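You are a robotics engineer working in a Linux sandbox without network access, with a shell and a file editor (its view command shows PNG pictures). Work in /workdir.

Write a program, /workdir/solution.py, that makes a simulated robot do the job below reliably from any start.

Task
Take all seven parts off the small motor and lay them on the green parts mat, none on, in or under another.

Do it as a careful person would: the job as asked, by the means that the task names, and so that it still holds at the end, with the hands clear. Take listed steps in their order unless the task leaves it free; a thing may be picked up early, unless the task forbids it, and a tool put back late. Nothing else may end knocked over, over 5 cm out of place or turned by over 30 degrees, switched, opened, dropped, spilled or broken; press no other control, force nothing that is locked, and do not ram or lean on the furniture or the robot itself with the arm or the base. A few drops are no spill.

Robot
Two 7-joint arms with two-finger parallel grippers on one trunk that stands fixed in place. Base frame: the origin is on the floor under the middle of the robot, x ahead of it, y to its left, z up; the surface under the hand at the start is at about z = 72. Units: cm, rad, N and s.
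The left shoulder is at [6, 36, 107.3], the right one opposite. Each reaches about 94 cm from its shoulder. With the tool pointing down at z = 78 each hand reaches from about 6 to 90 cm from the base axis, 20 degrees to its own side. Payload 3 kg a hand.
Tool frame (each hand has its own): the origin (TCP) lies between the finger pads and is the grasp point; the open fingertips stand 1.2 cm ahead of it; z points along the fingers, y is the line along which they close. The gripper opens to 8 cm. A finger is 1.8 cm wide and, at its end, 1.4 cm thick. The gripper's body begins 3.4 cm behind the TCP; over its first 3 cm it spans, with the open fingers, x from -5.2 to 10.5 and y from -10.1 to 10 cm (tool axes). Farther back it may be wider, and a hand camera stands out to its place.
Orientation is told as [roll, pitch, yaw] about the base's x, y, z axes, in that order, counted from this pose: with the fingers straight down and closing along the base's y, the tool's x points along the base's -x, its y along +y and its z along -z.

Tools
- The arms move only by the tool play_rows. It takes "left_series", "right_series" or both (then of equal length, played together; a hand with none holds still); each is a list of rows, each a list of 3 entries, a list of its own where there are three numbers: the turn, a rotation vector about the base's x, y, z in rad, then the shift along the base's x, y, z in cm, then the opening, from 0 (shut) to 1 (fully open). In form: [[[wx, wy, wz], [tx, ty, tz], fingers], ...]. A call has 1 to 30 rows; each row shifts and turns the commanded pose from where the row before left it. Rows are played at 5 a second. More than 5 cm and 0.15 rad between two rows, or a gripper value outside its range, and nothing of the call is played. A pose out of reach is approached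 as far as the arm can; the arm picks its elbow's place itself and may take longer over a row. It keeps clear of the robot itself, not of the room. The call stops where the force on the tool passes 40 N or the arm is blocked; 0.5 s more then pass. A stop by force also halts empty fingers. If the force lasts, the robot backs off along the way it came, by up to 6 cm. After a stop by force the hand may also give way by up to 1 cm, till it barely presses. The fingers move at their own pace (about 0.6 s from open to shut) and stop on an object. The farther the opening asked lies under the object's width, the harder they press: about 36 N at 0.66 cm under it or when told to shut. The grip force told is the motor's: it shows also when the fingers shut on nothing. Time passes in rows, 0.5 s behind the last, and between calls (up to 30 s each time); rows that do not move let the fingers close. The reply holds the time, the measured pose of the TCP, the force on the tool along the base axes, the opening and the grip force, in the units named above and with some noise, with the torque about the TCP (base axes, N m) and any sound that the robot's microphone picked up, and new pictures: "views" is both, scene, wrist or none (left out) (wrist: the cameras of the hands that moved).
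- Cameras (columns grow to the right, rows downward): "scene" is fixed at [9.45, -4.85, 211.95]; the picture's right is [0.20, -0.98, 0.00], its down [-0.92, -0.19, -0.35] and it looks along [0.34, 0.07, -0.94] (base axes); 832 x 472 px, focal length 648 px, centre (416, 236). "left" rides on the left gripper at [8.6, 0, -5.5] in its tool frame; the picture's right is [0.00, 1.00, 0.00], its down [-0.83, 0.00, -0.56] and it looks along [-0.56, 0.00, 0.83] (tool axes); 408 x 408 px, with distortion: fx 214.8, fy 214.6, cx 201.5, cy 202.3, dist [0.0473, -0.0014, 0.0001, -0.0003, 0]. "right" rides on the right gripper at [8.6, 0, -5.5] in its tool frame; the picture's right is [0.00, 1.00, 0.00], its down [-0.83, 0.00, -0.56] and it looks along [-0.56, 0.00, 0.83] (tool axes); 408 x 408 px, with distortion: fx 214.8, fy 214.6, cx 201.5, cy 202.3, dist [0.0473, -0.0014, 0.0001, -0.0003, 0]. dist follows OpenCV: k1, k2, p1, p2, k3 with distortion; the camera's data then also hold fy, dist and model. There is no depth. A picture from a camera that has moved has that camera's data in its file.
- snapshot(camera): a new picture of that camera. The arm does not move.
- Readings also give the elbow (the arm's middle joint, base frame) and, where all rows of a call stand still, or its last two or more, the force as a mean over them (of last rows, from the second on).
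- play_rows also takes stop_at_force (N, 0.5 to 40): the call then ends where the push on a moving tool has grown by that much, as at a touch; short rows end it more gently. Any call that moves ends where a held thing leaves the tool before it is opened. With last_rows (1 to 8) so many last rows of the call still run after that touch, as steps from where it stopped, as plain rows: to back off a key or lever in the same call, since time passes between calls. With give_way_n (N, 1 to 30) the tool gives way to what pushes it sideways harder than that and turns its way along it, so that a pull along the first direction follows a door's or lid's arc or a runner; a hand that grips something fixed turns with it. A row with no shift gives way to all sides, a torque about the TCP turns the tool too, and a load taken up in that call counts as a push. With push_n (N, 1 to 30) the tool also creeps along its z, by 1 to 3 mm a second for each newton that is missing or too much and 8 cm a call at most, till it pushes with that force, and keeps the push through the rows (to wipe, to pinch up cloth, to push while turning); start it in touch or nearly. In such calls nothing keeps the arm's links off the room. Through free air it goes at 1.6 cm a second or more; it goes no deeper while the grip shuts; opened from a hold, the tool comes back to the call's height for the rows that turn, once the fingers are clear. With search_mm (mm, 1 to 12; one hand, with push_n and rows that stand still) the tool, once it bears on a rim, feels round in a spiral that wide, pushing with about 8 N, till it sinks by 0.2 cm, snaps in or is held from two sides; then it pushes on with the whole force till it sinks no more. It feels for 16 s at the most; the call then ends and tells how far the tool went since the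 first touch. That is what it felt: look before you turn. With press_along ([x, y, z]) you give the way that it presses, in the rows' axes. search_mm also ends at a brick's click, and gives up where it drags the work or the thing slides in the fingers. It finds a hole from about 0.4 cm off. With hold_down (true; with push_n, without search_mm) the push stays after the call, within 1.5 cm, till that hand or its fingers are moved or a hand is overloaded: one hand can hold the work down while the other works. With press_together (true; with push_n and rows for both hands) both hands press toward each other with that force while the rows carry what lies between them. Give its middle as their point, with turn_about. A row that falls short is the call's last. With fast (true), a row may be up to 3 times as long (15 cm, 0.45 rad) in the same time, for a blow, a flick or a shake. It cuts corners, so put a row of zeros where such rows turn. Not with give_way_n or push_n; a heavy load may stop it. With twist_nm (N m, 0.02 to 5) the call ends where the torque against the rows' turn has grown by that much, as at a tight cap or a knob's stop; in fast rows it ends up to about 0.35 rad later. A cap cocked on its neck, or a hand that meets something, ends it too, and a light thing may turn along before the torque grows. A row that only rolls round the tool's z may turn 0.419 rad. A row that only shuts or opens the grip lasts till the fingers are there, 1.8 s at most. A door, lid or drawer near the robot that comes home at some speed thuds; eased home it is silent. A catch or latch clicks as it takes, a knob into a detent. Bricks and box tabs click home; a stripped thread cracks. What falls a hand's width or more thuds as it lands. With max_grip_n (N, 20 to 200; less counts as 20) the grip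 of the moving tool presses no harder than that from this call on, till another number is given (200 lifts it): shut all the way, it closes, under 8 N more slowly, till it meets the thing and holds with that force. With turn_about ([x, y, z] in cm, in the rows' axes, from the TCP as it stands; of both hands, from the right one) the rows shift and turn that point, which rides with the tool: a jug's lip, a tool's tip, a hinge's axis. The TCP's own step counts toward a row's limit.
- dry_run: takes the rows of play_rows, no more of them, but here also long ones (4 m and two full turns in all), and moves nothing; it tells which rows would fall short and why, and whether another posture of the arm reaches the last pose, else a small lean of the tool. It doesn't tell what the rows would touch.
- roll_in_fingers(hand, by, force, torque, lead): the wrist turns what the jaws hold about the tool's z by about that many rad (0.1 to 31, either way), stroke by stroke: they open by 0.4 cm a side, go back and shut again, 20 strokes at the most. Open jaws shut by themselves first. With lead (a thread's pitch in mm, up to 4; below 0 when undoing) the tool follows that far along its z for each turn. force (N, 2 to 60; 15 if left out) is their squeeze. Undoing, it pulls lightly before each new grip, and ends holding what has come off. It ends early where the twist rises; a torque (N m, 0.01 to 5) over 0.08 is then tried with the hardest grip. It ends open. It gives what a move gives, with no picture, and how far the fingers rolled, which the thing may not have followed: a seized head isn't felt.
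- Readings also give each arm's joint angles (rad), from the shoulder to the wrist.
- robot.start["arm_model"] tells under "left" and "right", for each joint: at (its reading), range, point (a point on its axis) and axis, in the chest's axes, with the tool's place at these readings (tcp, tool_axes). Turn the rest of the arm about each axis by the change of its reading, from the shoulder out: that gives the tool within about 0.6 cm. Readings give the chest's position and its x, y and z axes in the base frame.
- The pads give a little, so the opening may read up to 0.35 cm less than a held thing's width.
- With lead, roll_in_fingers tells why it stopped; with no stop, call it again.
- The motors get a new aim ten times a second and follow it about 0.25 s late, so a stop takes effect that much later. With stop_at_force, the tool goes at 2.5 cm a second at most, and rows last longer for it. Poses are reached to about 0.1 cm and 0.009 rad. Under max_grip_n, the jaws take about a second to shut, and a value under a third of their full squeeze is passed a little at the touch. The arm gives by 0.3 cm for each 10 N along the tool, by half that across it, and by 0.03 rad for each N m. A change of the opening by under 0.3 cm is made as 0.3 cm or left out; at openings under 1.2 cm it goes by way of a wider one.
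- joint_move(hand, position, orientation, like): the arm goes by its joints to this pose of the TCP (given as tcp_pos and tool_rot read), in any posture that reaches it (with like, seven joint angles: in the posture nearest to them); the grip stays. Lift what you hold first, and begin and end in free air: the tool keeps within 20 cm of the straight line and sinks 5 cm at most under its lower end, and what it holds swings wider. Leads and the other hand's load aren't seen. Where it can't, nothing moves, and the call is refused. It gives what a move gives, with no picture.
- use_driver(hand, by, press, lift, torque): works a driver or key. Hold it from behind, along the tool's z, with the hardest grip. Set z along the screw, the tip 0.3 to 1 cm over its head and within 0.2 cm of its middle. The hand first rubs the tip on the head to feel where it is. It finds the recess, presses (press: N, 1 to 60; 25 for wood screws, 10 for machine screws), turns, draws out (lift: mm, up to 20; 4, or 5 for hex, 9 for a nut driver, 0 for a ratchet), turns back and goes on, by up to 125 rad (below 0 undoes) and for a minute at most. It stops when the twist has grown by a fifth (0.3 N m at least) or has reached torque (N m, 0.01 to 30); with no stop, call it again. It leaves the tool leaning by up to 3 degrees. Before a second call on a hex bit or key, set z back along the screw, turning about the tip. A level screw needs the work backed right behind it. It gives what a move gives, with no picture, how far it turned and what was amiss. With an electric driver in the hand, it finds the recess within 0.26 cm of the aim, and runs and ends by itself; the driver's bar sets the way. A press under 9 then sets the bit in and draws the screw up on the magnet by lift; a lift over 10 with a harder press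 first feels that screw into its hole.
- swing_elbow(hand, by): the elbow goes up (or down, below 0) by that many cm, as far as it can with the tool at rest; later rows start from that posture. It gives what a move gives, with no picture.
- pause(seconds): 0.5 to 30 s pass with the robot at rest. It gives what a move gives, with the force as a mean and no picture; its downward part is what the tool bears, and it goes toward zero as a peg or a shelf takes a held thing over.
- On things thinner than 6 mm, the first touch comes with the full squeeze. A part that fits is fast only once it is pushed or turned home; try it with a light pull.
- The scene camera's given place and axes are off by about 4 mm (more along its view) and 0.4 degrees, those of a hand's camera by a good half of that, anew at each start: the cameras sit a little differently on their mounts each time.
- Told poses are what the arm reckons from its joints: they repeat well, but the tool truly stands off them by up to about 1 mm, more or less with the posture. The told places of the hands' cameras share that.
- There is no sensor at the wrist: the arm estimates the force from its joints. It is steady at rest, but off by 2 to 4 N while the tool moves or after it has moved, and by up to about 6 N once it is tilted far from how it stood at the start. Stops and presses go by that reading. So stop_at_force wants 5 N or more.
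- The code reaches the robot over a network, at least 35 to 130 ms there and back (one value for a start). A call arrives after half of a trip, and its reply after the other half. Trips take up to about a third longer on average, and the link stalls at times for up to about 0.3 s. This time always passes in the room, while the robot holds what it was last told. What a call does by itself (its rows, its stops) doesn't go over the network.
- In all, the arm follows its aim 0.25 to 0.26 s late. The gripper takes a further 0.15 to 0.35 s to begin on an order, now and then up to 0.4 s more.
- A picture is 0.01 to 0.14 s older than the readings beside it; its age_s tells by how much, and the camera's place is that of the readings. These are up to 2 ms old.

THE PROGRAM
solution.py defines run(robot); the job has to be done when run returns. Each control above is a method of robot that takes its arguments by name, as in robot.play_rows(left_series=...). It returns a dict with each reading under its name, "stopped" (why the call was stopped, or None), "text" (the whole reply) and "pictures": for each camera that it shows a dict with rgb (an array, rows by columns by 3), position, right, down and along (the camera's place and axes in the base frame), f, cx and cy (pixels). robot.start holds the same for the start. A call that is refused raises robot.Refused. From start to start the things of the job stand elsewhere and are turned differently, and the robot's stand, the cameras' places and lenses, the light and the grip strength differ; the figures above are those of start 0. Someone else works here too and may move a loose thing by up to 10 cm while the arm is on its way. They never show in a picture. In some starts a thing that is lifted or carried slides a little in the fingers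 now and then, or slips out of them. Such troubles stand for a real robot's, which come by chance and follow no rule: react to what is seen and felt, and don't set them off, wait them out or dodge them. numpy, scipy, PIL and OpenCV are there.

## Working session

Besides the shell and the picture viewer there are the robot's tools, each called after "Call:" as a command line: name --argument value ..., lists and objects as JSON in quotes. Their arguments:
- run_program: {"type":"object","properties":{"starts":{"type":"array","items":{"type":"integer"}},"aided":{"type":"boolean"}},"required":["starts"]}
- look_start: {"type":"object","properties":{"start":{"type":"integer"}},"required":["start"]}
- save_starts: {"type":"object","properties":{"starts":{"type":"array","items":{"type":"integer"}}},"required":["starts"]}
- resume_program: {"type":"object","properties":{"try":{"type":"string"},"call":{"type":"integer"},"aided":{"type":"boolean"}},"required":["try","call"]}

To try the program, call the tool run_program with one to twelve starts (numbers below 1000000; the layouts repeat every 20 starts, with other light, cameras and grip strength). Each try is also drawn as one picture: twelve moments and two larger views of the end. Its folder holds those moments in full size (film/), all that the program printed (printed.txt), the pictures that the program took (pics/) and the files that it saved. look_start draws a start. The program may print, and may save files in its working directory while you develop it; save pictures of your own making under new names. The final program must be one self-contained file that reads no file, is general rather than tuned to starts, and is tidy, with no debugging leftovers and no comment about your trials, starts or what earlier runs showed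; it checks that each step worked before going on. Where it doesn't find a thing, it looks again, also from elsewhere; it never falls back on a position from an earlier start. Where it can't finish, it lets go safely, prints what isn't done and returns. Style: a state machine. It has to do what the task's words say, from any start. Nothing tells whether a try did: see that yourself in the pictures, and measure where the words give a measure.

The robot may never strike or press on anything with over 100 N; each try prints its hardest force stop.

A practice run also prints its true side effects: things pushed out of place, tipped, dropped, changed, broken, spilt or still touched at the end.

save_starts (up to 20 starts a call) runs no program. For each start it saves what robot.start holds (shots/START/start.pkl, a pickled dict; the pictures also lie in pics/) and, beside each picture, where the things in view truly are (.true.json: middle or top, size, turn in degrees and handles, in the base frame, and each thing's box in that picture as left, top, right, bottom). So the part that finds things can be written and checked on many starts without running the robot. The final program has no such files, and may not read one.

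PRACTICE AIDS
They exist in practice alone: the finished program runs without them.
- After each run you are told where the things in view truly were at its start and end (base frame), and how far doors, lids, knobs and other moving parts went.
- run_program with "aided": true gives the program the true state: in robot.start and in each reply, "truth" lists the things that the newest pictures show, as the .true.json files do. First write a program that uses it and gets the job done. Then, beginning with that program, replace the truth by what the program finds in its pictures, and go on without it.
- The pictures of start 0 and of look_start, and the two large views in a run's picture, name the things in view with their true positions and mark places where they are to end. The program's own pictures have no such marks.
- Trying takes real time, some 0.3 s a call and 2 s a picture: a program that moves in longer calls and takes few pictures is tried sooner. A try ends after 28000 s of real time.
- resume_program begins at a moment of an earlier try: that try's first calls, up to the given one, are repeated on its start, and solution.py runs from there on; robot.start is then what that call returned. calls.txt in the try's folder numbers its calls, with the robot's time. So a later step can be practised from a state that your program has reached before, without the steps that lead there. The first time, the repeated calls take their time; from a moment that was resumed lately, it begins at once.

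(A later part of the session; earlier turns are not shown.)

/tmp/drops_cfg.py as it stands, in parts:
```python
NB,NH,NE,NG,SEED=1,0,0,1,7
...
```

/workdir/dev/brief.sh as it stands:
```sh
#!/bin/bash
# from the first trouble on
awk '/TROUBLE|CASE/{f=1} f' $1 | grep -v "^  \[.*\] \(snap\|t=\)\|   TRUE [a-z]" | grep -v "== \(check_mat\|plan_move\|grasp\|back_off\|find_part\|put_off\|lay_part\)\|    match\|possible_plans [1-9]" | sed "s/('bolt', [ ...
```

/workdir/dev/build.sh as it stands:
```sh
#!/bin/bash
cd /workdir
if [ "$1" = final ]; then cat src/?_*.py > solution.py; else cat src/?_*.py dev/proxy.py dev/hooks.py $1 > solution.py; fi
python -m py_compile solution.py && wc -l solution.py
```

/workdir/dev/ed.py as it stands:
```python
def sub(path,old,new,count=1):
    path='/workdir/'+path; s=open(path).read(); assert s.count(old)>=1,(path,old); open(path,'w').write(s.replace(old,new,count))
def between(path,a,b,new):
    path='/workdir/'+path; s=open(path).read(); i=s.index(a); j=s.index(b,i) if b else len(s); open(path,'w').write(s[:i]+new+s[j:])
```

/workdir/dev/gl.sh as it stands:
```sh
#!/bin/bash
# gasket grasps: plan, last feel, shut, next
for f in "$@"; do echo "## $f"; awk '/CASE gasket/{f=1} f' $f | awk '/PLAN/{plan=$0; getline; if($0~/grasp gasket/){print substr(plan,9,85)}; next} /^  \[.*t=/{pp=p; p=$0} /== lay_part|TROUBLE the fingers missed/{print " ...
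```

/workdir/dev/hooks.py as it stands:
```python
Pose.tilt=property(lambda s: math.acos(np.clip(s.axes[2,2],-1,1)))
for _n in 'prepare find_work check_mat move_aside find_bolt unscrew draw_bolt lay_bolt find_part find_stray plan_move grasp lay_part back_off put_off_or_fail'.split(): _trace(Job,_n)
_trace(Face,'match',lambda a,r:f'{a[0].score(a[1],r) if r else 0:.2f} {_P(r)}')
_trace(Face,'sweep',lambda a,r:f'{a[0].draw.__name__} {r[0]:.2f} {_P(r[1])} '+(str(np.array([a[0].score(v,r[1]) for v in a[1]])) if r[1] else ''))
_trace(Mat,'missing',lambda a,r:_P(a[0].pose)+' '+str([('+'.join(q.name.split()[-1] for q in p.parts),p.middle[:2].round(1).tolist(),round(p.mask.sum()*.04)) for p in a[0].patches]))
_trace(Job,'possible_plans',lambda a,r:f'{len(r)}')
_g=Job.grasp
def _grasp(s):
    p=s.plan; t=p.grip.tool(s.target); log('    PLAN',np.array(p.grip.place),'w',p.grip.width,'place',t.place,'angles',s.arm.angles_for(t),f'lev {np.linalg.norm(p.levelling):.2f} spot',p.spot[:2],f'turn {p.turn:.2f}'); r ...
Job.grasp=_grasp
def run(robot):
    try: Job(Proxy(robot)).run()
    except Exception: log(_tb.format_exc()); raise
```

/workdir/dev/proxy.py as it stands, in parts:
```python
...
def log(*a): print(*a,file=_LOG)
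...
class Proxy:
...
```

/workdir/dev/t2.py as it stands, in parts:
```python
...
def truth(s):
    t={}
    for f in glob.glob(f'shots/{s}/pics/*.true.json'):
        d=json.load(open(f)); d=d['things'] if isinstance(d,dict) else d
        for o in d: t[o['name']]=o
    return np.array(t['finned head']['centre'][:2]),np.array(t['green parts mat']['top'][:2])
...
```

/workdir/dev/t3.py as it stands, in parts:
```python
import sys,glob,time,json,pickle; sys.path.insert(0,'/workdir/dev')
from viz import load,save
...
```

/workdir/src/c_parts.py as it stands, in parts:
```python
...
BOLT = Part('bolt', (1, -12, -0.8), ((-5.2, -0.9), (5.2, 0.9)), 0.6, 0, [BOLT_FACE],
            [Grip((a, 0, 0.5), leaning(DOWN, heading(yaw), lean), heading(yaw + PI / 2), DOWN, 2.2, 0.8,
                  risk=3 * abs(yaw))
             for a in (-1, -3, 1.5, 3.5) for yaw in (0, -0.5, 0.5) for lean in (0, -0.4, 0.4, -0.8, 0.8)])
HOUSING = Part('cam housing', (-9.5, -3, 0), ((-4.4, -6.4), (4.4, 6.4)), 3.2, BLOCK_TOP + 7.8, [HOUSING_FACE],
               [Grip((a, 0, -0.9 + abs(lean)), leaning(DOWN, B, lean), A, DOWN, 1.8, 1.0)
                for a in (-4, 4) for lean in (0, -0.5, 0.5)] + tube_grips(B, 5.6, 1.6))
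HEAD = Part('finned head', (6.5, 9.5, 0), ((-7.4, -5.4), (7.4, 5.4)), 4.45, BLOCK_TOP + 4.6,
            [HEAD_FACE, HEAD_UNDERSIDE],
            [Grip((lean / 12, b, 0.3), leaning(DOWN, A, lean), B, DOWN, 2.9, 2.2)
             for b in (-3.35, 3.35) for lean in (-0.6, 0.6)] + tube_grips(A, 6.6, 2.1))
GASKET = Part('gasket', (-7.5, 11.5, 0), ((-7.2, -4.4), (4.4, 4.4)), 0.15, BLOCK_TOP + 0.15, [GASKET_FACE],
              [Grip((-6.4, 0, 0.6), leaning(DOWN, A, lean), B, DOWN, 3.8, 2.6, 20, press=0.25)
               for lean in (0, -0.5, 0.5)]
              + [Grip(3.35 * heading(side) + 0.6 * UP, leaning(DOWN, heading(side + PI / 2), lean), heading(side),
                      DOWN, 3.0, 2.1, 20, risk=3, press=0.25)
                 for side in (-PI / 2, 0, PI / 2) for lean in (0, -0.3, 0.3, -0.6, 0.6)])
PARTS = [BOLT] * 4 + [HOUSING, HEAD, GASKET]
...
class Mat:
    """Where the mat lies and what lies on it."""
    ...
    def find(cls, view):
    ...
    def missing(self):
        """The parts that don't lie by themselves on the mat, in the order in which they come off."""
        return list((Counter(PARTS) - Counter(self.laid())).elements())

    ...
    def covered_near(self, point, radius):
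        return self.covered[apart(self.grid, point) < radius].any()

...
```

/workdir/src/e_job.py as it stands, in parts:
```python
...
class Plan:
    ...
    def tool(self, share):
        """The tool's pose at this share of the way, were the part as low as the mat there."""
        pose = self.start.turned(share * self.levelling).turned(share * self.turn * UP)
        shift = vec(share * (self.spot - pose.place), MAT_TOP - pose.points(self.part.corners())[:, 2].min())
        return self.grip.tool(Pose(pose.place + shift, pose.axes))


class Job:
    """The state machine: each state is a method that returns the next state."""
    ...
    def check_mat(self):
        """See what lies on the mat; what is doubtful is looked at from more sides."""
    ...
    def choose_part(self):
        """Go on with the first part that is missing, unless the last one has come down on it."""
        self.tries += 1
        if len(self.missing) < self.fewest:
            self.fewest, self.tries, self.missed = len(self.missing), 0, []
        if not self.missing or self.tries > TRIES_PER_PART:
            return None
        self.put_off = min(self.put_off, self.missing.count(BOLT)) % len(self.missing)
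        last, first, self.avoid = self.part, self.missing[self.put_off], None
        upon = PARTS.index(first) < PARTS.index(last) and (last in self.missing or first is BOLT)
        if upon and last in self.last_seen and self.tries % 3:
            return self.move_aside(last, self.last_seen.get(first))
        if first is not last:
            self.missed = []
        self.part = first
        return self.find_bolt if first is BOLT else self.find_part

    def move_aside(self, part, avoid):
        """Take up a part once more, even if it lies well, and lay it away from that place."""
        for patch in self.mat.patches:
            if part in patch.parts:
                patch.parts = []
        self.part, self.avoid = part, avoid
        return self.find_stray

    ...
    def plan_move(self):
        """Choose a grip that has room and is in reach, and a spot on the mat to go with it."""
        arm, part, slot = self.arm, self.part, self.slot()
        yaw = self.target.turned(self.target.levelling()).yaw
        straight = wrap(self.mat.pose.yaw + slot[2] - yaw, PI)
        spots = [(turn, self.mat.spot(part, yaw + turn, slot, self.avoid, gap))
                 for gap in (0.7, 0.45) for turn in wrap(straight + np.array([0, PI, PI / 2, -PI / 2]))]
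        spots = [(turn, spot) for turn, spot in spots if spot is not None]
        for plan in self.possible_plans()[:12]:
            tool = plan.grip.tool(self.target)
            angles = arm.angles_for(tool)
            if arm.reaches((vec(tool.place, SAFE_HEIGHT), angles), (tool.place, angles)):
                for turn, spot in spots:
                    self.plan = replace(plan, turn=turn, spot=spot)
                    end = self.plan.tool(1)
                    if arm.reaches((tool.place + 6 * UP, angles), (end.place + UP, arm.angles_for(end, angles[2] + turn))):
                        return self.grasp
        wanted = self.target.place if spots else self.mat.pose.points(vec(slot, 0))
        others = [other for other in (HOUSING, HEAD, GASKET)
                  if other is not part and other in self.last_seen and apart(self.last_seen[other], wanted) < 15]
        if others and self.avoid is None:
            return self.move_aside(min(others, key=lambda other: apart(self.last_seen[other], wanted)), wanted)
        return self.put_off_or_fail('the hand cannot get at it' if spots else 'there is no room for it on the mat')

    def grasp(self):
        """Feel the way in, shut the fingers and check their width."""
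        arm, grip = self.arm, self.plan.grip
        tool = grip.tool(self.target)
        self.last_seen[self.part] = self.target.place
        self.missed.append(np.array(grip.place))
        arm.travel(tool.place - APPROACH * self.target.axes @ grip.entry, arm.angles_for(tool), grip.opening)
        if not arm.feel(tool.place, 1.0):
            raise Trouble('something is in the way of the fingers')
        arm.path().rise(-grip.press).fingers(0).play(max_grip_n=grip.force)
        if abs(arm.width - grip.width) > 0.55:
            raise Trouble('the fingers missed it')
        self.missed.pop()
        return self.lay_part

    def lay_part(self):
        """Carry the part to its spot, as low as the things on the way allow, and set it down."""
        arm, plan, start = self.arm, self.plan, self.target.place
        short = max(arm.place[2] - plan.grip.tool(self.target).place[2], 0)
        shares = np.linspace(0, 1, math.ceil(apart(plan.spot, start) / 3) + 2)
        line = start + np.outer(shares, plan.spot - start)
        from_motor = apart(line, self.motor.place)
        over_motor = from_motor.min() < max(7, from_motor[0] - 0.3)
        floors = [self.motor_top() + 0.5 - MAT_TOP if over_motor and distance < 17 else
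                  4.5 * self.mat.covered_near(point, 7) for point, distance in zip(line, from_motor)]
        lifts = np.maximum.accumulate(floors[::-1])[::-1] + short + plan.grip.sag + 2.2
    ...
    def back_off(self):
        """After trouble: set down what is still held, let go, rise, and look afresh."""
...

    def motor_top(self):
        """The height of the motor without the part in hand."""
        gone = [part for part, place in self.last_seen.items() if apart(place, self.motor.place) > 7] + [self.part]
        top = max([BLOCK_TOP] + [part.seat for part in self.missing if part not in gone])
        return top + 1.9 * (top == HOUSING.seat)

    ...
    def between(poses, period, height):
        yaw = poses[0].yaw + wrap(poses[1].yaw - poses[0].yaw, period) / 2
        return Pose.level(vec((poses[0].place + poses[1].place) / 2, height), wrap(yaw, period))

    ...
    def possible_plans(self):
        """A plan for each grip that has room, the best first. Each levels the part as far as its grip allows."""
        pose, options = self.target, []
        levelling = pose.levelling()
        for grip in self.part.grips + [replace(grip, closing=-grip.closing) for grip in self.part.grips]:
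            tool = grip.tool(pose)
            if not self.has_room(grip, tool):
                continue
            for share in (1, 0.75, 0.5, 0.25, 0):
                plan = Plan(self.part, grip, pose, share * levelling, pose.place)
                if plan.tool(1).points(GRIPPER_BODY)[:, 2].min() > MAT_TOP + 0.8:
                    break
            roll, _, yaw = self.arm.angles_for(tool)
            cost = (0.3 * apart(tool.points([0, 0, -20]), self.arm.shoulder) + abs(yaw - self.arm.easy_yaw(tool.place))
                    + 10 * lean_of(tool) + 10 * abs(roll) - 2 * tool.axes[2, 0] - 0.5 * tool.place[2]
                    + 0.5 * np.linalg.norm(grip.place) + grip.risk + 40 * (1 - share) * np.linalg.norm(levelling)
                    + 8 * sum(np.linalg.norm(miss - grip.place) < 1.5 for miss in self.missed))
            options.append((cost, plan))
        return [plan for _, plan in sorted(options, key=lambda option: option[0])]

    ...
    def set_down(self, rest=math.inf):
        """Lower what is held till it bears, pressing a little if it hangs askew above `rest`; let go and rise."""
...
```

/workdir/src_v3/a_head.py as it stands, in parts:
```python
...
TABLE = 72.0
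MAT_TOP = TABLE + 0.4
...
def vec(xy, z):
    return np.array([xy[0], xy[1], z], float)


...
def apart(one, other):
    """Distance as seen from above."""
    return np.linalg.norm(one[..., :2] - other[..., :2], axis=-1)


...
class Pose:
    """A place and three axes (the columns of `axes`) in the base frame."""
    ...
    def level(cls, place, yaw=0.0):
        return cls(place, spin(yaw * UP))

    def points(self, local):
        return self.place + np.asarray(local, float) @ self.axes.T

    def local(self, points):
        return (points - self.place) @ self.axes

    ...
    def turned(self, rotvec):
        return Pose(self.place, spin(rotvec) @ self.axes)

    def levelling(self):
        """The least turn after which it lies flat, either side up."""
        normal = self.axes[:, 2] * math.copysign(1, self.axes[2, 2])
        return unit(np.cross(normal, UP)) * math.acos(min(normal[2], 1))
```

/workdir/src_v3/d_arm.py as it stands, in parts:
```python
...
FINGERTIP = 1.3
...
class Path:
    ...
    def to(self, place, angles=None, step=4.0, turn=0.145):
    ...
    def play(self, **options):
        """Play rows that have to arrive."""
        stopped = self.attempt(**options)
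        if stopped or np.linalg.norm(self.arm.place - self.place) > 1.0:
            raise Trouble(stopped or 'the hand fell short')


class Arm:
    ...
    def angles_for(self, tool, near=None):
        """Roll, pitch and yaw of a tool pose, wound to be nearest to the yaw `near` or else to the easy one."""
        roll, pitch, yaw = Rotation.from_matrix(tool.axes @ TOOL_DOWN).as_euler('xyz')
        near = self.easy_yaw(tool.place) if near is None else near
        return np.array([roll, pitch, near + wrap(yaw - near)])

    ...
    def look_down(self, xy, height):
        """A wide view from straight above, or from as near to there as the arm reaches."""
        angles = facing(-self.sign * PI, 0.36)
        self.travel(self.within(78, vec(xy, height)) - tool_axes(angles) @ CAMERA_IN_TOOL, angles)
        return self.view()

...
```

Call:
run_program --starts '[69,70,71,72,73,74,75,76]' --aided true

```text
start 69: the program ran to its end; ended at 676 s after 294 calls; force stops 2, the hardest at 40 N; side effects: none; picture: runs/031_start69/film.png
truly, at the start (base frame, cm): green parts mat top [41.6, -15.5, 72.4], turned -90.0 degrees; copper head gasket middle [42.2, 17.0, 80.1], turned -90.0 degrees; finned head middle [43.6, 17.0, 82.4], turned -90.0 degrees; short cam housing middle [43.6, 17.0, 86.2], turned -90.0 degrees; black head bolt middle [40.4, 20.2, 84.0], turned -90.0 degrees; black head bolt middle [40.4, 13.8, 84.0], turned -90.0 degrees; black head bolt middle [46.8, 20.2, 84.0], turned -90.0 degrees; black head bolt middle [46.8, 13.8, 84.0], turned -90.0 degrees; tee socket wrench middle [40.6, 38.0, 78.0], turned 0.0 degrees; leaflet middle [73.2, 19.4, 85.3], turned -92.0 degrees
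truly, at the end (base frame, cm): green parts mat top [41.6, -15.5, 72.4], turned -90.0 degrees; copper head gasket middle [32.5, -2.7, 72.5], turned -91.0 degrees; finned head middle [48.2, -6.2, 74.6], turned -89.0 degrees; short cam housing middle [31.9, -18.5, 74.0], turned -90.0 degrees; black head bolt middle [48.0, -22.1, 73.0], turned 40.0 degrees; black head bolt middle [42.5, -27.6, 73.0], turned 35.0 degrees; black head bolt middle [51.1, -19.0, 73.0], turned -139.0 degrees; black head bolt middle [45.2, -24.9, 73.0], turned 37.0 degrees
Trouble with the bolt: released
Trouble with the gasket: released
All seven parts lie apart on the mat.

start 70: the program ran to its end; ended at 607 s after 231 calls; force stops 1, the hardest at 40 N; side effects: none; picture: runs/031_start70/film.png
truly, at the start (base frame, cm): green parts mat top [46.6, -25.5, 72.4], turned -90.0 degrees; copper head gasket middle [47.2, 7.0, 80.1], turned -90.0 degrees; finned head middle [48.6, 7.0, 82.4], turned -90.0 degrees; short cam housing middle [48.6, 7.0, 86.2], turned -90.0 degrees; black head bolt middle [45.4, 10.2, 84.0], turned -90.0 degrees; black head bolt middle [45.4, 3.8, 84.0], turned -90.0 degrees; black head bolt middle [51.8, 10.2, 84.0], turned -90.0 degrees; black head bolt middle [51.8, 3.8, 84.0], turned -90.0 degrees; tee socket wrench middle [45.6, 28.0, 78.0], turned 0.0 degrees; leaflet middle [74.5, 12.5, 85.3], turned -79.0 degrees
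truly, at the end (base frame, cm): green parts mat top [46.6, -25.5, 72.4], turned -90.0 degrees; copper head gasket middle [37.8, -13.9, 72.5], turned -91.0 degrees; finned head middle [53.0, -15.9, 74.6], turned -90.0 degrees; short cam housing middle [36.5, -31.6, 74.0], turned -90.0 degrees; black head bolt middle [53.9, -32.6, 73.0], turned 39.0 degrees; black head bolt middle [45.2, -24.9, 73.0], turned 68.0 degrees; black head bolt middle [56.4, -28.8, 73.0], turned 41.0 degrees; black head bolt middle [50.3, -34.7, 73.0], turned 36.0 degrees
Trouble with the bolt: released
Trouble with the gasket: released
All seven parts lie apart on the mat.

start 71: the program ran to its end; ended at 1385 s after 604 calls; force stops 1, the hardest at 40 N; side effects: none; picture: runs/031_start71/film.png
truly, at the start (base frame, cm): green parts mat top [51.6, -10.5, 72.4], turned -90.0 degrees; copper head gasket middle [52.2, 22.0, 80.1], turned -90.0 degrees; finned head middle [53.6, 22.0, 82.4], turned -90.0 degrees; short cam housing middle [53.6, 22.0, 86.2], turned -90.0 degrees; black head bolt middle [50.4, 25.2, 84.0], turned -90.0 degrees; black head bolt middle [50.4, 18.8, 84.0], turned -90.0 degrees; black head bolt middle [56.8, 25.2, 84.0], turned -90.0 degrees; black head bolt middle [56.8, 18.8, 84.0], turned -90.0 degrees; tee socket wrench middle [50.6, 43.0, 78.0], turned 0.0 degrees
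truly, at the end (base frame, cm): green parts mat top [51.6, -10.5, 72.4], turned -90.0 degrees; copper head gasket middle [50.8, 7.8, 72.8], turned 133.0 degrees; finned head middle [54.4, -4.2, 74.6], turned -90.0 degrees; short cam housing middle [41.8, -13.7, 74.0], turned -90.0 degrees; black head bolt middle [58.1, -17.3, 73.0], turned 49.0 degrees; black head bolt middle [52.5, -22.7, 73.0], turned -139.0 degrees; black head bolt middle [61.1, -14.2, 73.0], turned 51.0 degrees; black head bolt middle [55.3, -20.1, 73.0], turned 45.0 degrees
Trouble with the bolt: released
Trouble with the finned head: stopped in row 4 (left hand): the held thing left the tool; the commanded pose is now the measured one
Trouble with the gasket: released
Trouble with the gasket: stopped in row 4 (left hand): the held thing left the tool; the commanded pose is now the measured one
Trouble with the gasket: stopped in row 3 (left hand): the held thing left the tool; the commanded pose is now the measured one
Trouble with the finned head: something is in the way of the fingers
Not done. Not lying by itself on the mat: bolt, gasket

start 72: the program ran to its end; ended at 727 s after 301 calls; force stops 0; side effects: none; picture: runs/031_start72/film.png
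truly, at the start (base frame, cm): green parts mat top [56.6, -15.5, 72.4], turned -90.0 degrees; copper head gasket middle [57.2, 17.0, 80.1], turned -90.0 degrees; finned head middle [58.6, 17.0, 82.4], turned -90.0 degrees; short cam housing middle [58.6, 17.0, 86.2], turned -90.0 degrees; black head bolt middle [55.4, 20.2, 84.0], turned -90.0 degrees; black head bolt middle [55.4, 13.8, 84.0], turned -90.0 degrees; black head bolt middle [61.8, 20.2, 84.0], turned -90.0 degrees; black head bolt middle [61.8, 13.8, 84.0], turned -90.0 degrees; tee socket wrench middle [55.6, 38.0, 78.0], turned 0.0 degrees
truly, at the end (base frame, cm): green parts mat top [56.6, -15.5, 72.4], turned -90.0 degrees; copper head gasket middle [45.4, -3.8, 72.5], turned 180.0 degrees; finned head middle [65.6, -6.1, 74.6], turned 0.0 degrees; short cam housing middle [46.6, -18.5, 74.0], turned -90.0 degrees; black head bolt middle [63.1, -22.0, 73.0], turned 49.0 degrees; black head bolt middle [57.9, -28.2, 73.0], turned 42.0 degrees; black head bolt middle [66.2, -19.1, 73.0], turned 52.0 degrees; black head bolt middle [55.1, -5.2, 73.0], turned 119.0 degrees
Trouble with the bolt: released
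Trouble with the gasket: released
Trouble with the gasket: stopped in row 7 (left hand): the held thing left the tool; the commanded pose is now the measured one
All seven parts lie apart on the mat.

start 73: the program ran to its end; ended at 857 s after 357 calls; force stops 2, the hardest at 40 N; side effects: none; picture: runs/031_start73/film.png
truly, at the start (base frame, cm): green parts mat top [56.6, -15.5, 72.4], turned -90.0 degrees; copper head gasket middle [57.2, 17.0, 80.1], turned -90.0 degrees; finned head middle [58.6, 17.0, 82.4], turned -90.0 degrees; short cam housing middle [58.6, 17.0, 86.2], turned -90.0 degrees; black head bolt middle [55.4, 20.2, 84.0], turned -90.0 degrees; black head bolt middle [55.4, 13.8, 84.0], turned -90.0 degrees; black head bolt middle [61.8, 20.2, 84.0], turned -90.0 degrees; black head bolt middle [61.8, 13.8, 84.0], turned -90.0 degrees; tee socket wrench middle [55.6, 38.0, 78.0], turned 0.0 degrees; leaflet middle [79.3, 26.4, 85.3], turned -93.0 degrees
truly, at the end (base frame, cm): green parts mat top [56.6, -15.5, 72.4], turned -90.0 degrees; copper head gasket middle [47.9, -3.7, 72.5], turned -90.0 degrees; finned head middle [63.3, -3.1, 74.6], turned -90.0 degrees; short cam housing middle [47.0, -18.3, 74.0], turned -90.0 degrees; black head bolt middle [63.4, -21.7, 73.0], turned 48.0 degrees; black head bolt middle [58.0, -27.1, 73.0], turned 44.0 degrees; black head bolt middle [66.4, -18.7, 73.0], turned 63.0 degrees; black head bolt middle [56.9, -10.6, 73.0], turned 81.0 degrees; leaflet middle [79.3, 26.4, 85.3], turned -93.0 degrees; tee socket wrench middle [55.6, 38.0, 78.0], turned 0.0 degrees
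Trouble with the bolt: released
Trouble with the gasket: released
Trouble with the gasket: stopped in row 5 (left hand): the held thing left the tool; the commanded pose is now the measured one
Trouble with the gasket: stopped in row 2 (left hand): the force on the tool passed its limit at 40 N (the readings are from after the stop); the commanded pose is now the measured one
Trouble with the gasket: stopped in row 8 (left hand): the held thing left the tool; the commanded pose is now the measured one
All seven parts lie apart on the mat.

start 74: the program ran to its end; ended at 637 s after 260 calls; force stops 3, the hardest at 40 N; side effects: none; picture: runs/031_start74/film.png
truly, at the start (base frame, cm): green parts mat top [46.6, -20.5, 72.4], turned -90.0 degrees; copper head gasket middle [47.2, 12.0, 80.1], turned -90.0 degrees; finned head middle [48.6, 12.0, 82.4], turned -90.0 degrees; short cam housing middle [48.6, 12.0, 86.2], turned -90.0 degrees; black head bolt middle [45.4, 15.2, 84.0], turned -90.0 degrees; black head bolt middle [45.4, 8.8, 84.0], turned -90.0 degrees; black head bolt middle [51.8, 15.2, 84.0], turned -90.0 degrees; black head bolt middle [51.8, 8.8, 84.0], turned -90.0 degrees; tee socket wrench middle [45.6, 33.0, 78.0], turned 0.0 degrees; leaflet middle [74.9, 0.2, 85.3], turned -77.0 degrees
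truly, at the end (base frame, cm): green parts mat top [46.6, -20.5, 72.4], turned -90.0 degrees; copper head gasket middle [37.8, -9.3, 72.5], turned -89.0 degrees; finned head middle [53.1, -11.0, 74.6], turned -90.0 degrees; short cam housing middle [36.4, -29.6, 74.0], turned -90.0 degrees; black head bolt middle [53.7, -26.7, 73.0], turned 43.0 degrees; black head bolt middle [45.8, -23.6, 73.0], turned 60.0 degrees; black head bolt middle [56.3, -23.9, 73.0], turned 45.0 degrees; black head bolt middle [49.5, -31.7, 73.0], turned 39.0 degrees
Trouble with the bolt: released
Trouble with the gasket: released
All seven parts lie apart on the mat.

start 75: the program ran to its end; ended at 618 s after 248 calls; force stops 0; side effects: none; picture: runs/031_start75/film.png
truly, at the start (base frame, cm): green parts mat top [56.6, -10.5, 72.4], turned -90.0 degrees; copper head gasket middle [57.2, 22.0, 80.1], turned -90.0 degrees; finned head middle [58.6, 22.0, 82.4], turned -90.0 degrees; short cam housing middle [58.6, 22.0, 86.2], turned -90.0 degrees; black head bolt middle [55.4, 25.2, 84.0], turned -90.0 degrees; black head bolt middle [55.4, 18.8, 84.0], turned -90.0 degrees; black head bolt middle [61.8, 25.2, 84.0], turned -90.0 degrees; black head bolt middle [61.8, 18.8, 84.0], turned -90.0 degrees; tee socket wrench middle [55.6, 43.0, 78.0], turned 0.0 degrees
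truly, at the end (base frame, cm): green parts mat top [56.6, -10.5, 72.4], turned -90.0 degrees; copper head gasket middle [48.8, 0.8, 72.5], turned -89.0 degrees; finned head middle [63.6, 0.3, 74.6], turned -90.0 degrees; short cam housing middle [47.0, -13.5, 74.0], turned -90.0 degrees; black head bolt middle [59.6, -8.5, 73.0], turned 78.0 degrees; black head bolt middle [58.0, -22.8, 73.0], turned 45.0 degrees; black head bolt middle [65.7, -15.3, 73.0], turned 55.0 degrees; black head bolt middle [60.5, -19.7, 73.0], turned 48.0 degrees
Trouble with the bolt: released
Trouble with the gasket: released
All seven parts lie apart on the mat.

start 76: the program ran to its end; ended at 602 s after 232 calls; force stops 0; side effects: none; picture: runs/031_start76/film.png
truly, at the start (base frame, cm): green parts mat top [51.6, -10.5, 72.4], turned -90.0 degrees; copper head gasket middle [52.2, 22.0, 80.1], turned -90.0 degrees; finned head middle [53.6, 22.0, 82.4], turned -90.0 degrees; short cam housing middle [53.6, 22.0, 86.2], turned -90.0 degrees; black head bolt middle [50.4, 25.2, 84.0], turned -90.0 degrees; black head bolt middle [50.4, 18.8, 84.0], turned -90.0 degrees; black head bolt middle [56.8, 25.2, 84.0], turned -90.0 degrees; black head bolt middle [56.8, 18.8, 84.0], turned -90.0 degrees; tee socket wrench middle [50.6, 43.0, 78.0], turned 0.0 degrees; leaflet middle [79.3, 28.5, 85.3], turned -77.0 degrees
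truly, at the end (base frame, cm): green parts mat top [51.6, -10.5, 72.4], turned -90.0 degrees; copper head gasket middle [42.5, 1.2, 72.5], turned -91.0 degrees; finned head middle [58.1, 0.8, 74.6], turned -90.0 degrees; short cam housing middle [41.5, -15.5, 74.0], turned -90.0 degrees; black head bolt middle [58.1, -17.0, 73.0], turned 49.0 degrees; black head bolt middle [49.5, -6.9, 73.0], turned 99.0 degrees; black head bolt middle [61.0, -14.0, 73.0], turned 51.0 degrees; black head bolt middle [55.3, -19.7, 73.0], turned 46.0 degrees
Trouble with the bolt: released
Trouble with the gasket: released
All seven parts lie apart on the mat.
```

```bash
cd /workdir; sed -i 's/q367=/q3567=/' dev/gl.sh; dev/gl.sh runs/031_start{69,71,72,73,74,75,76}/log.txt | cut -c1-330; awk '/finned head/{f=1} f' runs/031_start71/log.txt > /tmp/l.txt; dev/brief.sh /tmp/l.txt 150 | grep -v "sweep.* 0\.[0-5]" | head -70
```

```text
## runs/031_start69/log.txt

[3.35 0. 0.6 ] w 2.1 place [47.71 3.64 73.58] angles [-0.04 0.06 -2.16] lev 0.07  p=[47.72 3.66 73.77] w=3.12 F=[-4. 2. 4.]   p=[47.87 3.6 73.74] w=1.95 F=[-0. -0. 7.] 
## runs/031_start71/log.txt

[-6.4 0. 0.6] w 2.6 place [47.32 5.12 73.3 ] angles [-0.04 0.04 -2.48] lev 0.06  p=[47.31 5.11 73.78] w=3.74 F=[1. 2. 2.] STOP 12  p=[47.36 5.04 73.78] w=2.54 F=[-1. 2. 7.]   LEFT row 4 ( 
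[-6.4 0. 0.6] w 2.6 place [47.23 4.33 73.33] angles [-0.04 0.04 -2.41] lev 0.06  p=[47.23 4.25 73.81] w=3.8 F=[2. 0. 1.] STOP 13  p=[47.26 4.25 73.77] w=2.54 F=[-0. 2. 7.]   LEFT row 3 (  p=[57.92 1.78 77.68] w=2.77 F=[1. 1. 2.] STOP 12  p=[57.89 1.82 77.68] w=2.2 F=[-1. 3. 2.]   p=[58.12 1.7 77.71] w=2.93 F=[1. 1. 0.] STOP 12  
## runs/031_start72/log.txt

[ 0. -3.35 0.6 ] w 2.1 place [46.03 -0.12 73.3 ] angles [-0. 0. -1.16] lev 0  p=[45.97 -0.12 73.65] w=2.97 F=[0. 2. 2.] STOP 12  p=[46.09 -0.24 73.65] w=1.92 F=[2. 3. 3.]   LEFT row 7 ( 
[-6.4 0. 0.6] w 2.6 place [46.99 5.31 73.27] angles [-0. -0. -1.26] lev 0.00  p=[46.9 5.25 73.61] w=3.75 F=[1. 1. 0.] STOP 12  p=[46.93 5.29 73.37] w=2.55 F=[ 2. 2. -0.] 
## runs/031_start73/log.txt

[-6.4 0. 0.6] w 2.6 place [44.8 1.11 73.21] angles [ 0. -0. -0.01] lev 0.00  p=[44.88 1.12 73.68] w=3.8 F=[-0. 1. -0.] STOP 12  p=[44.88 1.11 73.65] w=2.54 F=[-0. 0. 5.]   LEFT row 5 ( 
[-6.4 0. 0.6] w 2.6 place [43.84 0.96 73.24] angles [0. 0. 0.01] lev 0.00 sp 
[0. 3.35 0.6 ] w 2.1 place [50.21 4.36 73.27] angles [ 0.01 -0.01 0. ] lev 0.01  p=[50.2 4.33 73.68] w=3.19 F=[ 0. -0. 0.] STOP 12  p=[50.35 4.33 73.65] w=1.93 F=[ 0. -0. 4.]   LEFT row 8 (
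## runs/031_start74/log.txt

[-6.4 0. 0.6] w 2.6 place [34.48 -5.61 73.21] angles [ 0. 0. -3.14] lev 0.00  p=[34.5 -5.64 73.71] w=3.7 F=[0. 1. 7.] STOP 12  p=[34.51 -5.61 73.71] w=2.53 F=[ 3. -1. 6.] 
## runs/031_start75/log.txt

[-6.4 0. 0.6] w 2.6 place [63.49 4.04 78.32] angles [-0. -0.06 -1.57] lev 0.56  p=[63.42 3.99 78.31] w=3.77 F=[-0. 1. 1.]   p=[63.43 4.01 78.16] w=2.55 F=[0. 1. 2.] 
## runs/031_start76/log.txt

[-6.4 0. 0.6] w 2.6 place [46.36 20.8 80.83] angles [-0. 0. -0.] lev 0.00 spot   p=[46.41 20.79 80.84] w=3.79 F=[-0. 1. 0.]   p=[46.43 20.79 80.57] w=2.53 F=[-0. 1. -0.] 
 TROUBLE stopped in row 4 (left hand): the held thing left the tool; the commanded pose is now the measured one
 mat [b, b, b, b, (housing, [41.3, -14.5], 114)]
== find_stray finned head
 sweep head 0.92 [53.63 22.75 84.64] yaw 2.0 tilt 0 [0.91 0.91 0.92 0.91]
 sweep head 0.91 [53.65 22.77 84.62] yaw 2.2 tilt 0 [0.9 0.91 0.91 0.9 ]
 FOUND finned head [-0.03 0.8 82.39] yaw 2.2 tilt 0 TRUE [([-0.1, 0.8, 82.4], -88.0, 0)]
 PLAN [0.05 3.35 0.3 ] w 2.2 place [53.57 26.12 84.92] angles [-0. 0.6 -3.1] lev 0.00 spot [57.89 -1.51] turn -0.04
 mat [b, b, b, b, (housing, [41.3, -14.5], 112), (head, [58.4, -1.7], 164)]
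 FOUND gasket [ 0.03 -0.09 80.08] yaw 0.1 tilt 0 TRUE [([-1.5, 0.0, 80.1], -90.0, 0)]
 PLAN [-6.4 0. 0.6] w 2.6 place [47.3 21.87 80.75] angles [0. 0. 0.] lev 0.00 spot [44.05 0.58] turn -0.00
CASE gasket released at row 5 d=8
 TROUBLE released
 mat [b, b, b, b, (housing, [41.3, -14.5], 112), (, [57.3, -0.5], 194)]
 mat [b, b, b, b, (housing, [41.2, -14.5], 110), (, [56.9, -0.5], 183)]
 mat [b, b, b, b, (housing, [41.2, -14.6], 108), (, [56.9, -0.6], 178)]
 mat [b, b, b, b, (housing, [41.2, -14.6], 108), (, [56.9, -0.7], 177)]
 mat [b, b, b, b, (housing, [41.2, -14.5], 106), (, [56.9, -0.6], 175)]
 mat [b, b, b, b, (housing, [41.3, -14.5], 104), (, [56.9, -0.6], 174)]
 mat [b, b, b, b, (housing, [41.5, -14.6], 98), (, [57.0, -0.6], 171)]
 mat [b, b, b, b, (housing, [41.7, -14.5], 93), (, [57.0, -0.6], 170)]
CASE-TRUE [([-2.5, -13.6, 72.8], 128.0, 176)]
== move_aside gasket
== find_stray gasket
 sweep gasket 0.85 [52.35 9.04 73.04] yaw 37.8 tilt 4 [0.85 0.85 0.83 0.83]
 sweep gasket 0.87 [52.36 9.09 72.95] yaw 38.0 tilt 3 [0.86 0.87 0.87 0.77]
 FOUND gasket [ -1.31 -12.88 72.88] yaw 38.0 tilt 3 TRUE [([-2.5, -13.6, 72.8], 128.0, 176)]
 PLAN [-6.4 0. 0.6] w 2.6 place [47.32 5.12 73.3 ] angles [-0.04 0.04 -2.48] lev 0.06 spot [44.13 1.75] turn -0.66
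 TROUBLE stopped in row 4 (left hand): the held thing left the tool; the commanded pose is now the measured one
 mat [b, b, b, b, (housing, [41.3, -14.5], 112), (, [57.1, -0.5], 197)]
 mat [b, b, b, b, (housing, [41.3, -14.5], 109), (, [56.7, -0.5], 186)]
 mat [b, b, b, b, (housing, [41.3, -14.6], 108), (, [56.7, -0.6], 181)]
 mat [b, b, b, b, (housing, [41.3, -14.5], 106), (, [56.8, -0.6], 178)]
== move_aside gasket
== find_stray gasket
 sweep gasket 0.85 [51.97 8.62 73.01] yaw 41.7 tilt 3 [0.83 0.86 0.85 0.83]
 sweep gasket 0.87 [51.98 8.64 72.97] yaw 42.0 tilt 3 [0.87 0.87 0.87 0.68]
 FOUND gasket [ -1.69 -13.32 72.89] yaw 42.0 tilt 3 TRUE [([-2.8, -14.2, 72.8], 132.0, 177)]
 PLAN [-6.4 0. 0.6] w 2.6 place [47.23 4.33 73.33] angles [-0.04 0.04 -2.41] lev 0.06 spot [44.04 1.83] turn -0.73
 TROUBLE stopped in row 3 (left hand): the held thing left the tool; the commanded pose is now the measured one
 mat [b, b, b, b, (housing, [41.2, -14.5], 112), (, [57.1, -0.5], 197)]
 mat [b, b, b, b, (housing, [41.2, -14.5], 110), (, [56.7, -0.5], 187)]
 mat [b, b, b, b, (housing, [41.2, -14.6], 108), (, [56.7, -0.6], 182)]
 mat [b, b, b, b, (housing, [41.2, -14.6], 108), (, [56.8, -0.6], 181)]
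 mat [b, b, b, b, (housing, [41.2, -14.5], 106), (, [56.8, -0.6], 179)]
== find_stray finned head
 sweep head 0.91 [57.89 -1.59 76.93] yaw -0.4 tilt 0 [0.91 0.92 0.91 0.91]
 sweep head 0.92 [57.9 -1.56 76.84] yaw -0.3 tilt 0 [0.9 0.91 0.91 0.92]
 FOUND finned head [ 4.21 -23.53 74.61] yaw -0.3 tilt 0 TRUE [([4.2, -23.5, 74.6], -90.0, 0)]
 PLAN [0.05 3.35 0.3 ] w 2.2 place [57.97 1.79 77.14] angles [-0. 0.59 -3.15] lev 0.01 spot [57.94 -1.64] turn 0.01
 mat [b, b, b, b, (housing, [41.3, -14.5], 113), (, [57.3, -0.6], 197)]
 mat [b, b, b, b, (housing, [41.2, -14.5], 109), (, [56.9, -0.6], 185)]
 mat [b, b, b, b, (housing, [41.1, -14.5], 107), (, [56.9, -0.7], 180)]
 mat [b, b, b, b, (housing, [41.1, -14.6], 106), (, [56.9, -0.7], 179)]
 mat [b, b, b, b, (housing, [41.2, -14.5], 105), (, [56.9, -0.6], 176)]
== find_stray finned head
 sweep head 0.92 [58.04 -1.63 76.95] yaw -0.4 tilt 0 [0.91 0.92 0.91 0.91]
 sweep head 0.92 [58.02 -1.63 76.91] yaw -0.2 tilt 0 [0.9 0.91 0.91 0.92]
 FOUND finned head [ 4.33 -23.6 74.69] yaw -0.2 tilt 0 TRUE [([4.3, -23.6, 74.6], -90.0, 0)]
 PLAN [0.05 3.35 0.3 ] w 2.2 place [58.08 1.72 77.21] angles [-0. 0.59 -3.15] lev 0.01 spot [58.13 -1.47] turn 0.00
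 mat [b, b, b, b, (housing, [41.2, -14.5], 112), (, [57.2, -0.4], 197)]
 mat [b, b, b, b, (housing, [41.2, -14.5], 111), (, [56.9, -0.4], 186)]
 mat [b, b, b, b, (housing, [41.2, -14.6], 109), (, [56.8, -0.5], 181)]
 mat [b, b, b, b, (housing, [41.2, -14.6], 108), (, [56.9, -0.5], 179)]
 mat [b, b, b, b, (housing, [41.2, -14.5], 106), (, [56.9, -0.5], 178)]
== find_stray finned head
 sweep head 0.91 [58.08 -1.49 76.96] yaw -0.4 tilt 0 [0.91 0.91 0.92 0.9 ]
 sweep head 0.92 [58.05 -1.47 76.85] yaw -0.3 tilt 0 [0.9 0.91 0.91 0.92]
 FOUND finned head [ 4.36 -23.44 74.62] yaw -0.3 tilt 0 TRUE [([4.4, -23.4, 74.6], -90.0, 0)]
 PLAN [0.05 3.35 0.3 ] w 2.2 place [58.12 1.88 77.15] angles [ 0. 0.59 -3.15] lev 0.01 spot [58.07 -1.63] turn 0.01
 mat [b, b, b, b, (housing, [41.3, -14.5], 112), (, [57.4, -0.5], 197)]
```

```bash
cd /workdir; cat > /tmp/ed3.py <<'E'
import sys; sys.path.insert(0,'/workdir/dev')
from ed import *
between('src/e_job.py','''        last, first, self.avoid = self.part''','''        if first is not last:''','''        first, self.avoid = self.missing[self.put_off], None
        last = max(self.last_seen, key=PARTS.index, default=BOLT)
        if PARTS.index(first) < PARTS.index(last) and (last in self.missing or (first is BOLT and last is self.part)):
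            if self.tries % 3:
                return self.move_aside(last, self.last_seen.get(first))
            self.avoid = self.last_seen[last]
''')
sub('src/e_job.py','''        if first is not last:
''','''        if first is not self.part:
''')
sub('src/e_job.py','''        yaw = self.target.turned(self.target.levelling()).yaw
''','''        yaw = self.target.turned(self.target.levelling()).yaw
        if self.lies_flat():
            slot = (*self.mat.pose.local(self.target.place)[:2], yaw - self.mat.pose.yaw)
''')
sub('src/e_job.py','''        self.missed.pop()
        return self.lay_part
''','''        self.missed.pop()
        return self.slide_part if self.lies_flat() and self.way_is_free() else self.lay_part

    def slide_part(self):
        """Only the very fingertips hold a part that lay flat: ease it to its spot just off the ground."""
        arm, end = self.arm, self.plan.tool(1)
        height = max(arm.place[2], MAT_TOP + FINGERTIP) + 0.7
        path = arm.path().to(vec(arm.place, height), step=0.4)
        path.to(vec(end.place, height), arm.angles_for(end, arm.angles[2] + self.plan.turn), step=1.2).play()
        self.set_down()
        self.last_seen[self.part] = self.plan.spot
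        return self.check_mat
''')
sub('src/e_job.py','''    def motor_top(self):''','''    def lies_flat(self):
        return self.part is GASKET and self.target.place[2] < MAT_TOP + 1.2

    def way_is_free(self):
        """Whether the part can slide straight to its spot, clear of the motor and the other parts."""
        line = np.linspace(self.target.place, self.plan.spot, 12)
        from_motor = apart(line, self.motor.place)
        if from_motor.min() < min(15, from_motor[0] - 0.3):
            return False
        return not any(self.mat.covered_near(point, 4.4) for point in line)

    def motor_top(self):''')
sub('src/e_job.py','''                    + 8 * sum(np.linalg.norm(miss''','''                    + self.lies_flat() * apart(tool.place, self.mat.pose.place)
                    + 8 * sum(np.linalg.norm(miss''')
sub('dev/proxy.py','grasp lay_part back_off','grasp lay_part slide_part back_off')
E
python /tmp/ed3.py
cat > dev/gk.py <<'E'
import random as _rnd
def run(robot):
    try:
        J=Job(Proxy(robot)); J.motor=Pose.level([MX,MY,HOUSING.seat],0); _rnd.seed(SEED)
        J.prepare=lambda: J.find_work
        J.part=HEAD; J.last_seen={BOLT:J.arm.place}
        J.mat=Mat.find(J.arm.look_down([MX-2,MY-26],TABLE+46))
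        J.check_mat(); J.part=GASKET; a=J.arm
        for case,(dx,dy,turn) in enumerate(CASES):
            # take it (from the motor or the mat) and put it somewhere awkward
            for k in range(3):
                try:
                    st=J.find_part if case==0 else J.move_aside(GASKET,None)
                    while st not in (J.lay_part,J.slide_part): st=st()
                    goal=J.mat.pose.points([dx,dy,0]); J.plan=replace(J.plan,spot=goal,turn=turn)
                    J.last_seen[GASKET]=goal
                    if case==0: J.lay_part()
                    else: J.slide_part()
                    break
                except Trouble as e: log('SETUP-TROUBLE',e); J.back_off()(); 
            J.fewest,J.tries=7,0
            log('CASE gasket',case,dx,dy,turn); n=J.robot.n
            J.prepare=lambda: J.check_mat
            J.run(); log('RESULT',case,[p.name for p in J.missing],'calls',J.robot.n-n, [(o['centre'],o['yaw']) for o in J.robot.truth['gasket']])
    except Exception: log(_tb.format_exc()); raise
E
(echo "MX,MY,SEED=48.6,22,1; CASES=[(-8,19,.7),(-16,12,-.5),(-9,16,1.2),(-22,12,0.3),(-14,22,-1.0)]"; cat dev/gk.py) > /tmp/gk.py; dev/build.sh /tmp/gk.py; tail -22 runs/029_start118/calls.txt | tr '\n' ';'
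```

```text
1183 solution.py
181 487.9 s play_rows;182 489.0 s play_rows;183 492.9 s play_rows;184 494.7 s joint_move;185 494.8 s snapshot;186 498.1 s play_rows;187 499.1 s play_rows;188 499.2 s snapshot;189 502.1 s play_rows;190 502.2 s snapshot;191 502.6 s dry_run;192 502.7 s dry_run;193 506.5 s play_rows;194 507.9 s play_rows;195 510.9 s play_rows;196 512.4 s play_rows;197 515.8 s play_rows;198 517.8 s play_rows;199 519.5 s play_rows;200 520.5 s play_rows;201 525.9 s play_rows;202 526.0 s snapshot;Traceback (most recent call last):
  File "/tmp/ed3.py", line 47, in <module>
    sub('dev/proxy.py','grasp lay_part back_off','grasp lay_part slide_part back_off')
    ~~~^^^^^^^^^^^^^^^^^^^^^^^^^^^^^^^^^^^^^^^^^^^^^^^^^^^^^^^^^^^^^^^^^^^^^^^^^^^^^^^
  File "/workdir/dev/ed.py", line 2, in sub
    path='/workdir/'+path; s=open(path).read(); assert s.count(old)>=1,(path,old); open(path,'w').write(s.replace(old,new,count))
                                                       ^^^^^^^^^^^^^^^
AssertionError: ('/workdir/dev/proxy.py', 'grasp lay_part back_off')
```

```bash
cd /workdir; sed -i 's/grasp lay_part back_off/grasp lay_part slide_part back_off/' dev/hooks.py; (echo "MX,MY,SEED=48.6,22,1; CASES=[(-8,19,.7),(-14,12,-.5),(-11,24,1.2),(-3,17.5,0.3),(-10,20,-1.6)]"; cat dev/gk.py) > /tmp/gk.py; dev/build.sh /tmp/gk.py
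```

```text
1183 solution.py
```

Call:
resume_program --try "029_start118" --call 185 --aided true

```text
start 118: the program ran to its end; ended at 3429 s after 1454 calls; force stops 13, the hardest at 52 N; side effects: none; picture: runs/032_start118/film.png
truly, at the start (base frame, cm): green parts mat top [46.6, -10.5, 72.4], turned -90.0 degrees; copper head gasket middle [47.2, 22.0, 80.1], turned -90.0 degrees; finned head middle [48.6, 22.0, 82.4], turned -90.0 degrees; short cam housing middle [48.6, 22.0, 86.2], turned -90.0 degrees; black head bolt middle [45.4, 25.2, 84.0], turned -90.0 degrees; black head bolt middle [45.4, 18.8, 84.0], turned -90.0 degrees; black head bolt middle [51.8, 25.2, 84.0], turned -90.0 degrees; black head bolt middle [51.8, 18.8, 84.0], turned -90.0 degrees; tee socket wrench middle [45.6, 43.0, 78.0], turned 0.0 degrees; leaflet middle [71.9, 17.1, 85.3], turned -76.0 degrees
truly, at the end (base frame, cm): green parts mat top [46.6, -10.5, 72.4], turned -90.0 degrees; copper head gasket middle [37.0, 0.7, 72.5], turned 2.0 degrees; finned head middle [54.3, -3.2, 74.6], turned -90.0 degrees; short cam housing middle [36.8, -13.8, 74.0], turned -90.0 degrees; black head bolt middle [53.3, -17.0, 73.0], turned 47.0 degrees; black head bolt middle [47.8, -22.6, 73.0], turned 39.0 degrees; black head bolt middle [56.2, -14.0, 73.0], turned 48.0 degrees; black head bolt middle [50.5, -19.8, 73.0], turned 42.0 degrees; leaflet middle [71.9, 17.1, 85.3], turned -76.0 degrees
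Trouble with the gasket: something is in the way of the fingers
All seven parts lie apart on the mat.
Trouble with the gasket: stopped in row 2 (left hand): the force on the tool passed its limit at 40 N (the readings are from after the stop); the commanded pose is now the measured one
Trouble with the gasket: stopped in row 2 (left hand): the force on the tool passed its limit at 40 N (the readings are from after the stop); the commanded pose is now the measured one
Trouble with the gasket: stopped in row 2 (left hand): the force on the tool passed its limit at 40 N (the readings are from after the stop); the commanded pose is now the measured one
Trouble with the gasket: stopped in row 2 (left hand): the force on the tool passed its limit at 40 N (the readings are from after the stop); the commanded pose is now the measured one
Trouble with the gasket: something is in the way of the fingers
All seven parts lie apart on the mat.
All seven parts lie apart on the mat.
Trouble with the finned head: something is in the way of the fingers
Trouble with the gasket: stopped in row 6 (left hand): the force on the tool passed its limit at 40 N (the readings are from after the stop); the commanded pose is now the measured one
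Trouble with the gasket: stopped in row 2 (left hand): the force on the tool passed its limit at 40 N (the readings are from after the stop); the commanded pose is now the measured one
Trouble with the bolt: it was not found
Trouble with the bolt: it was not found
Trouble with the bolt: it was not found
Not done. Not lying by itself on the mat: bolt
Trouble with the bolt: it was not found
Trouble with the bolt: it was not found
Trouble with the bolt: it was not found
Not done. Not lying by itself on the mat: bolt
```

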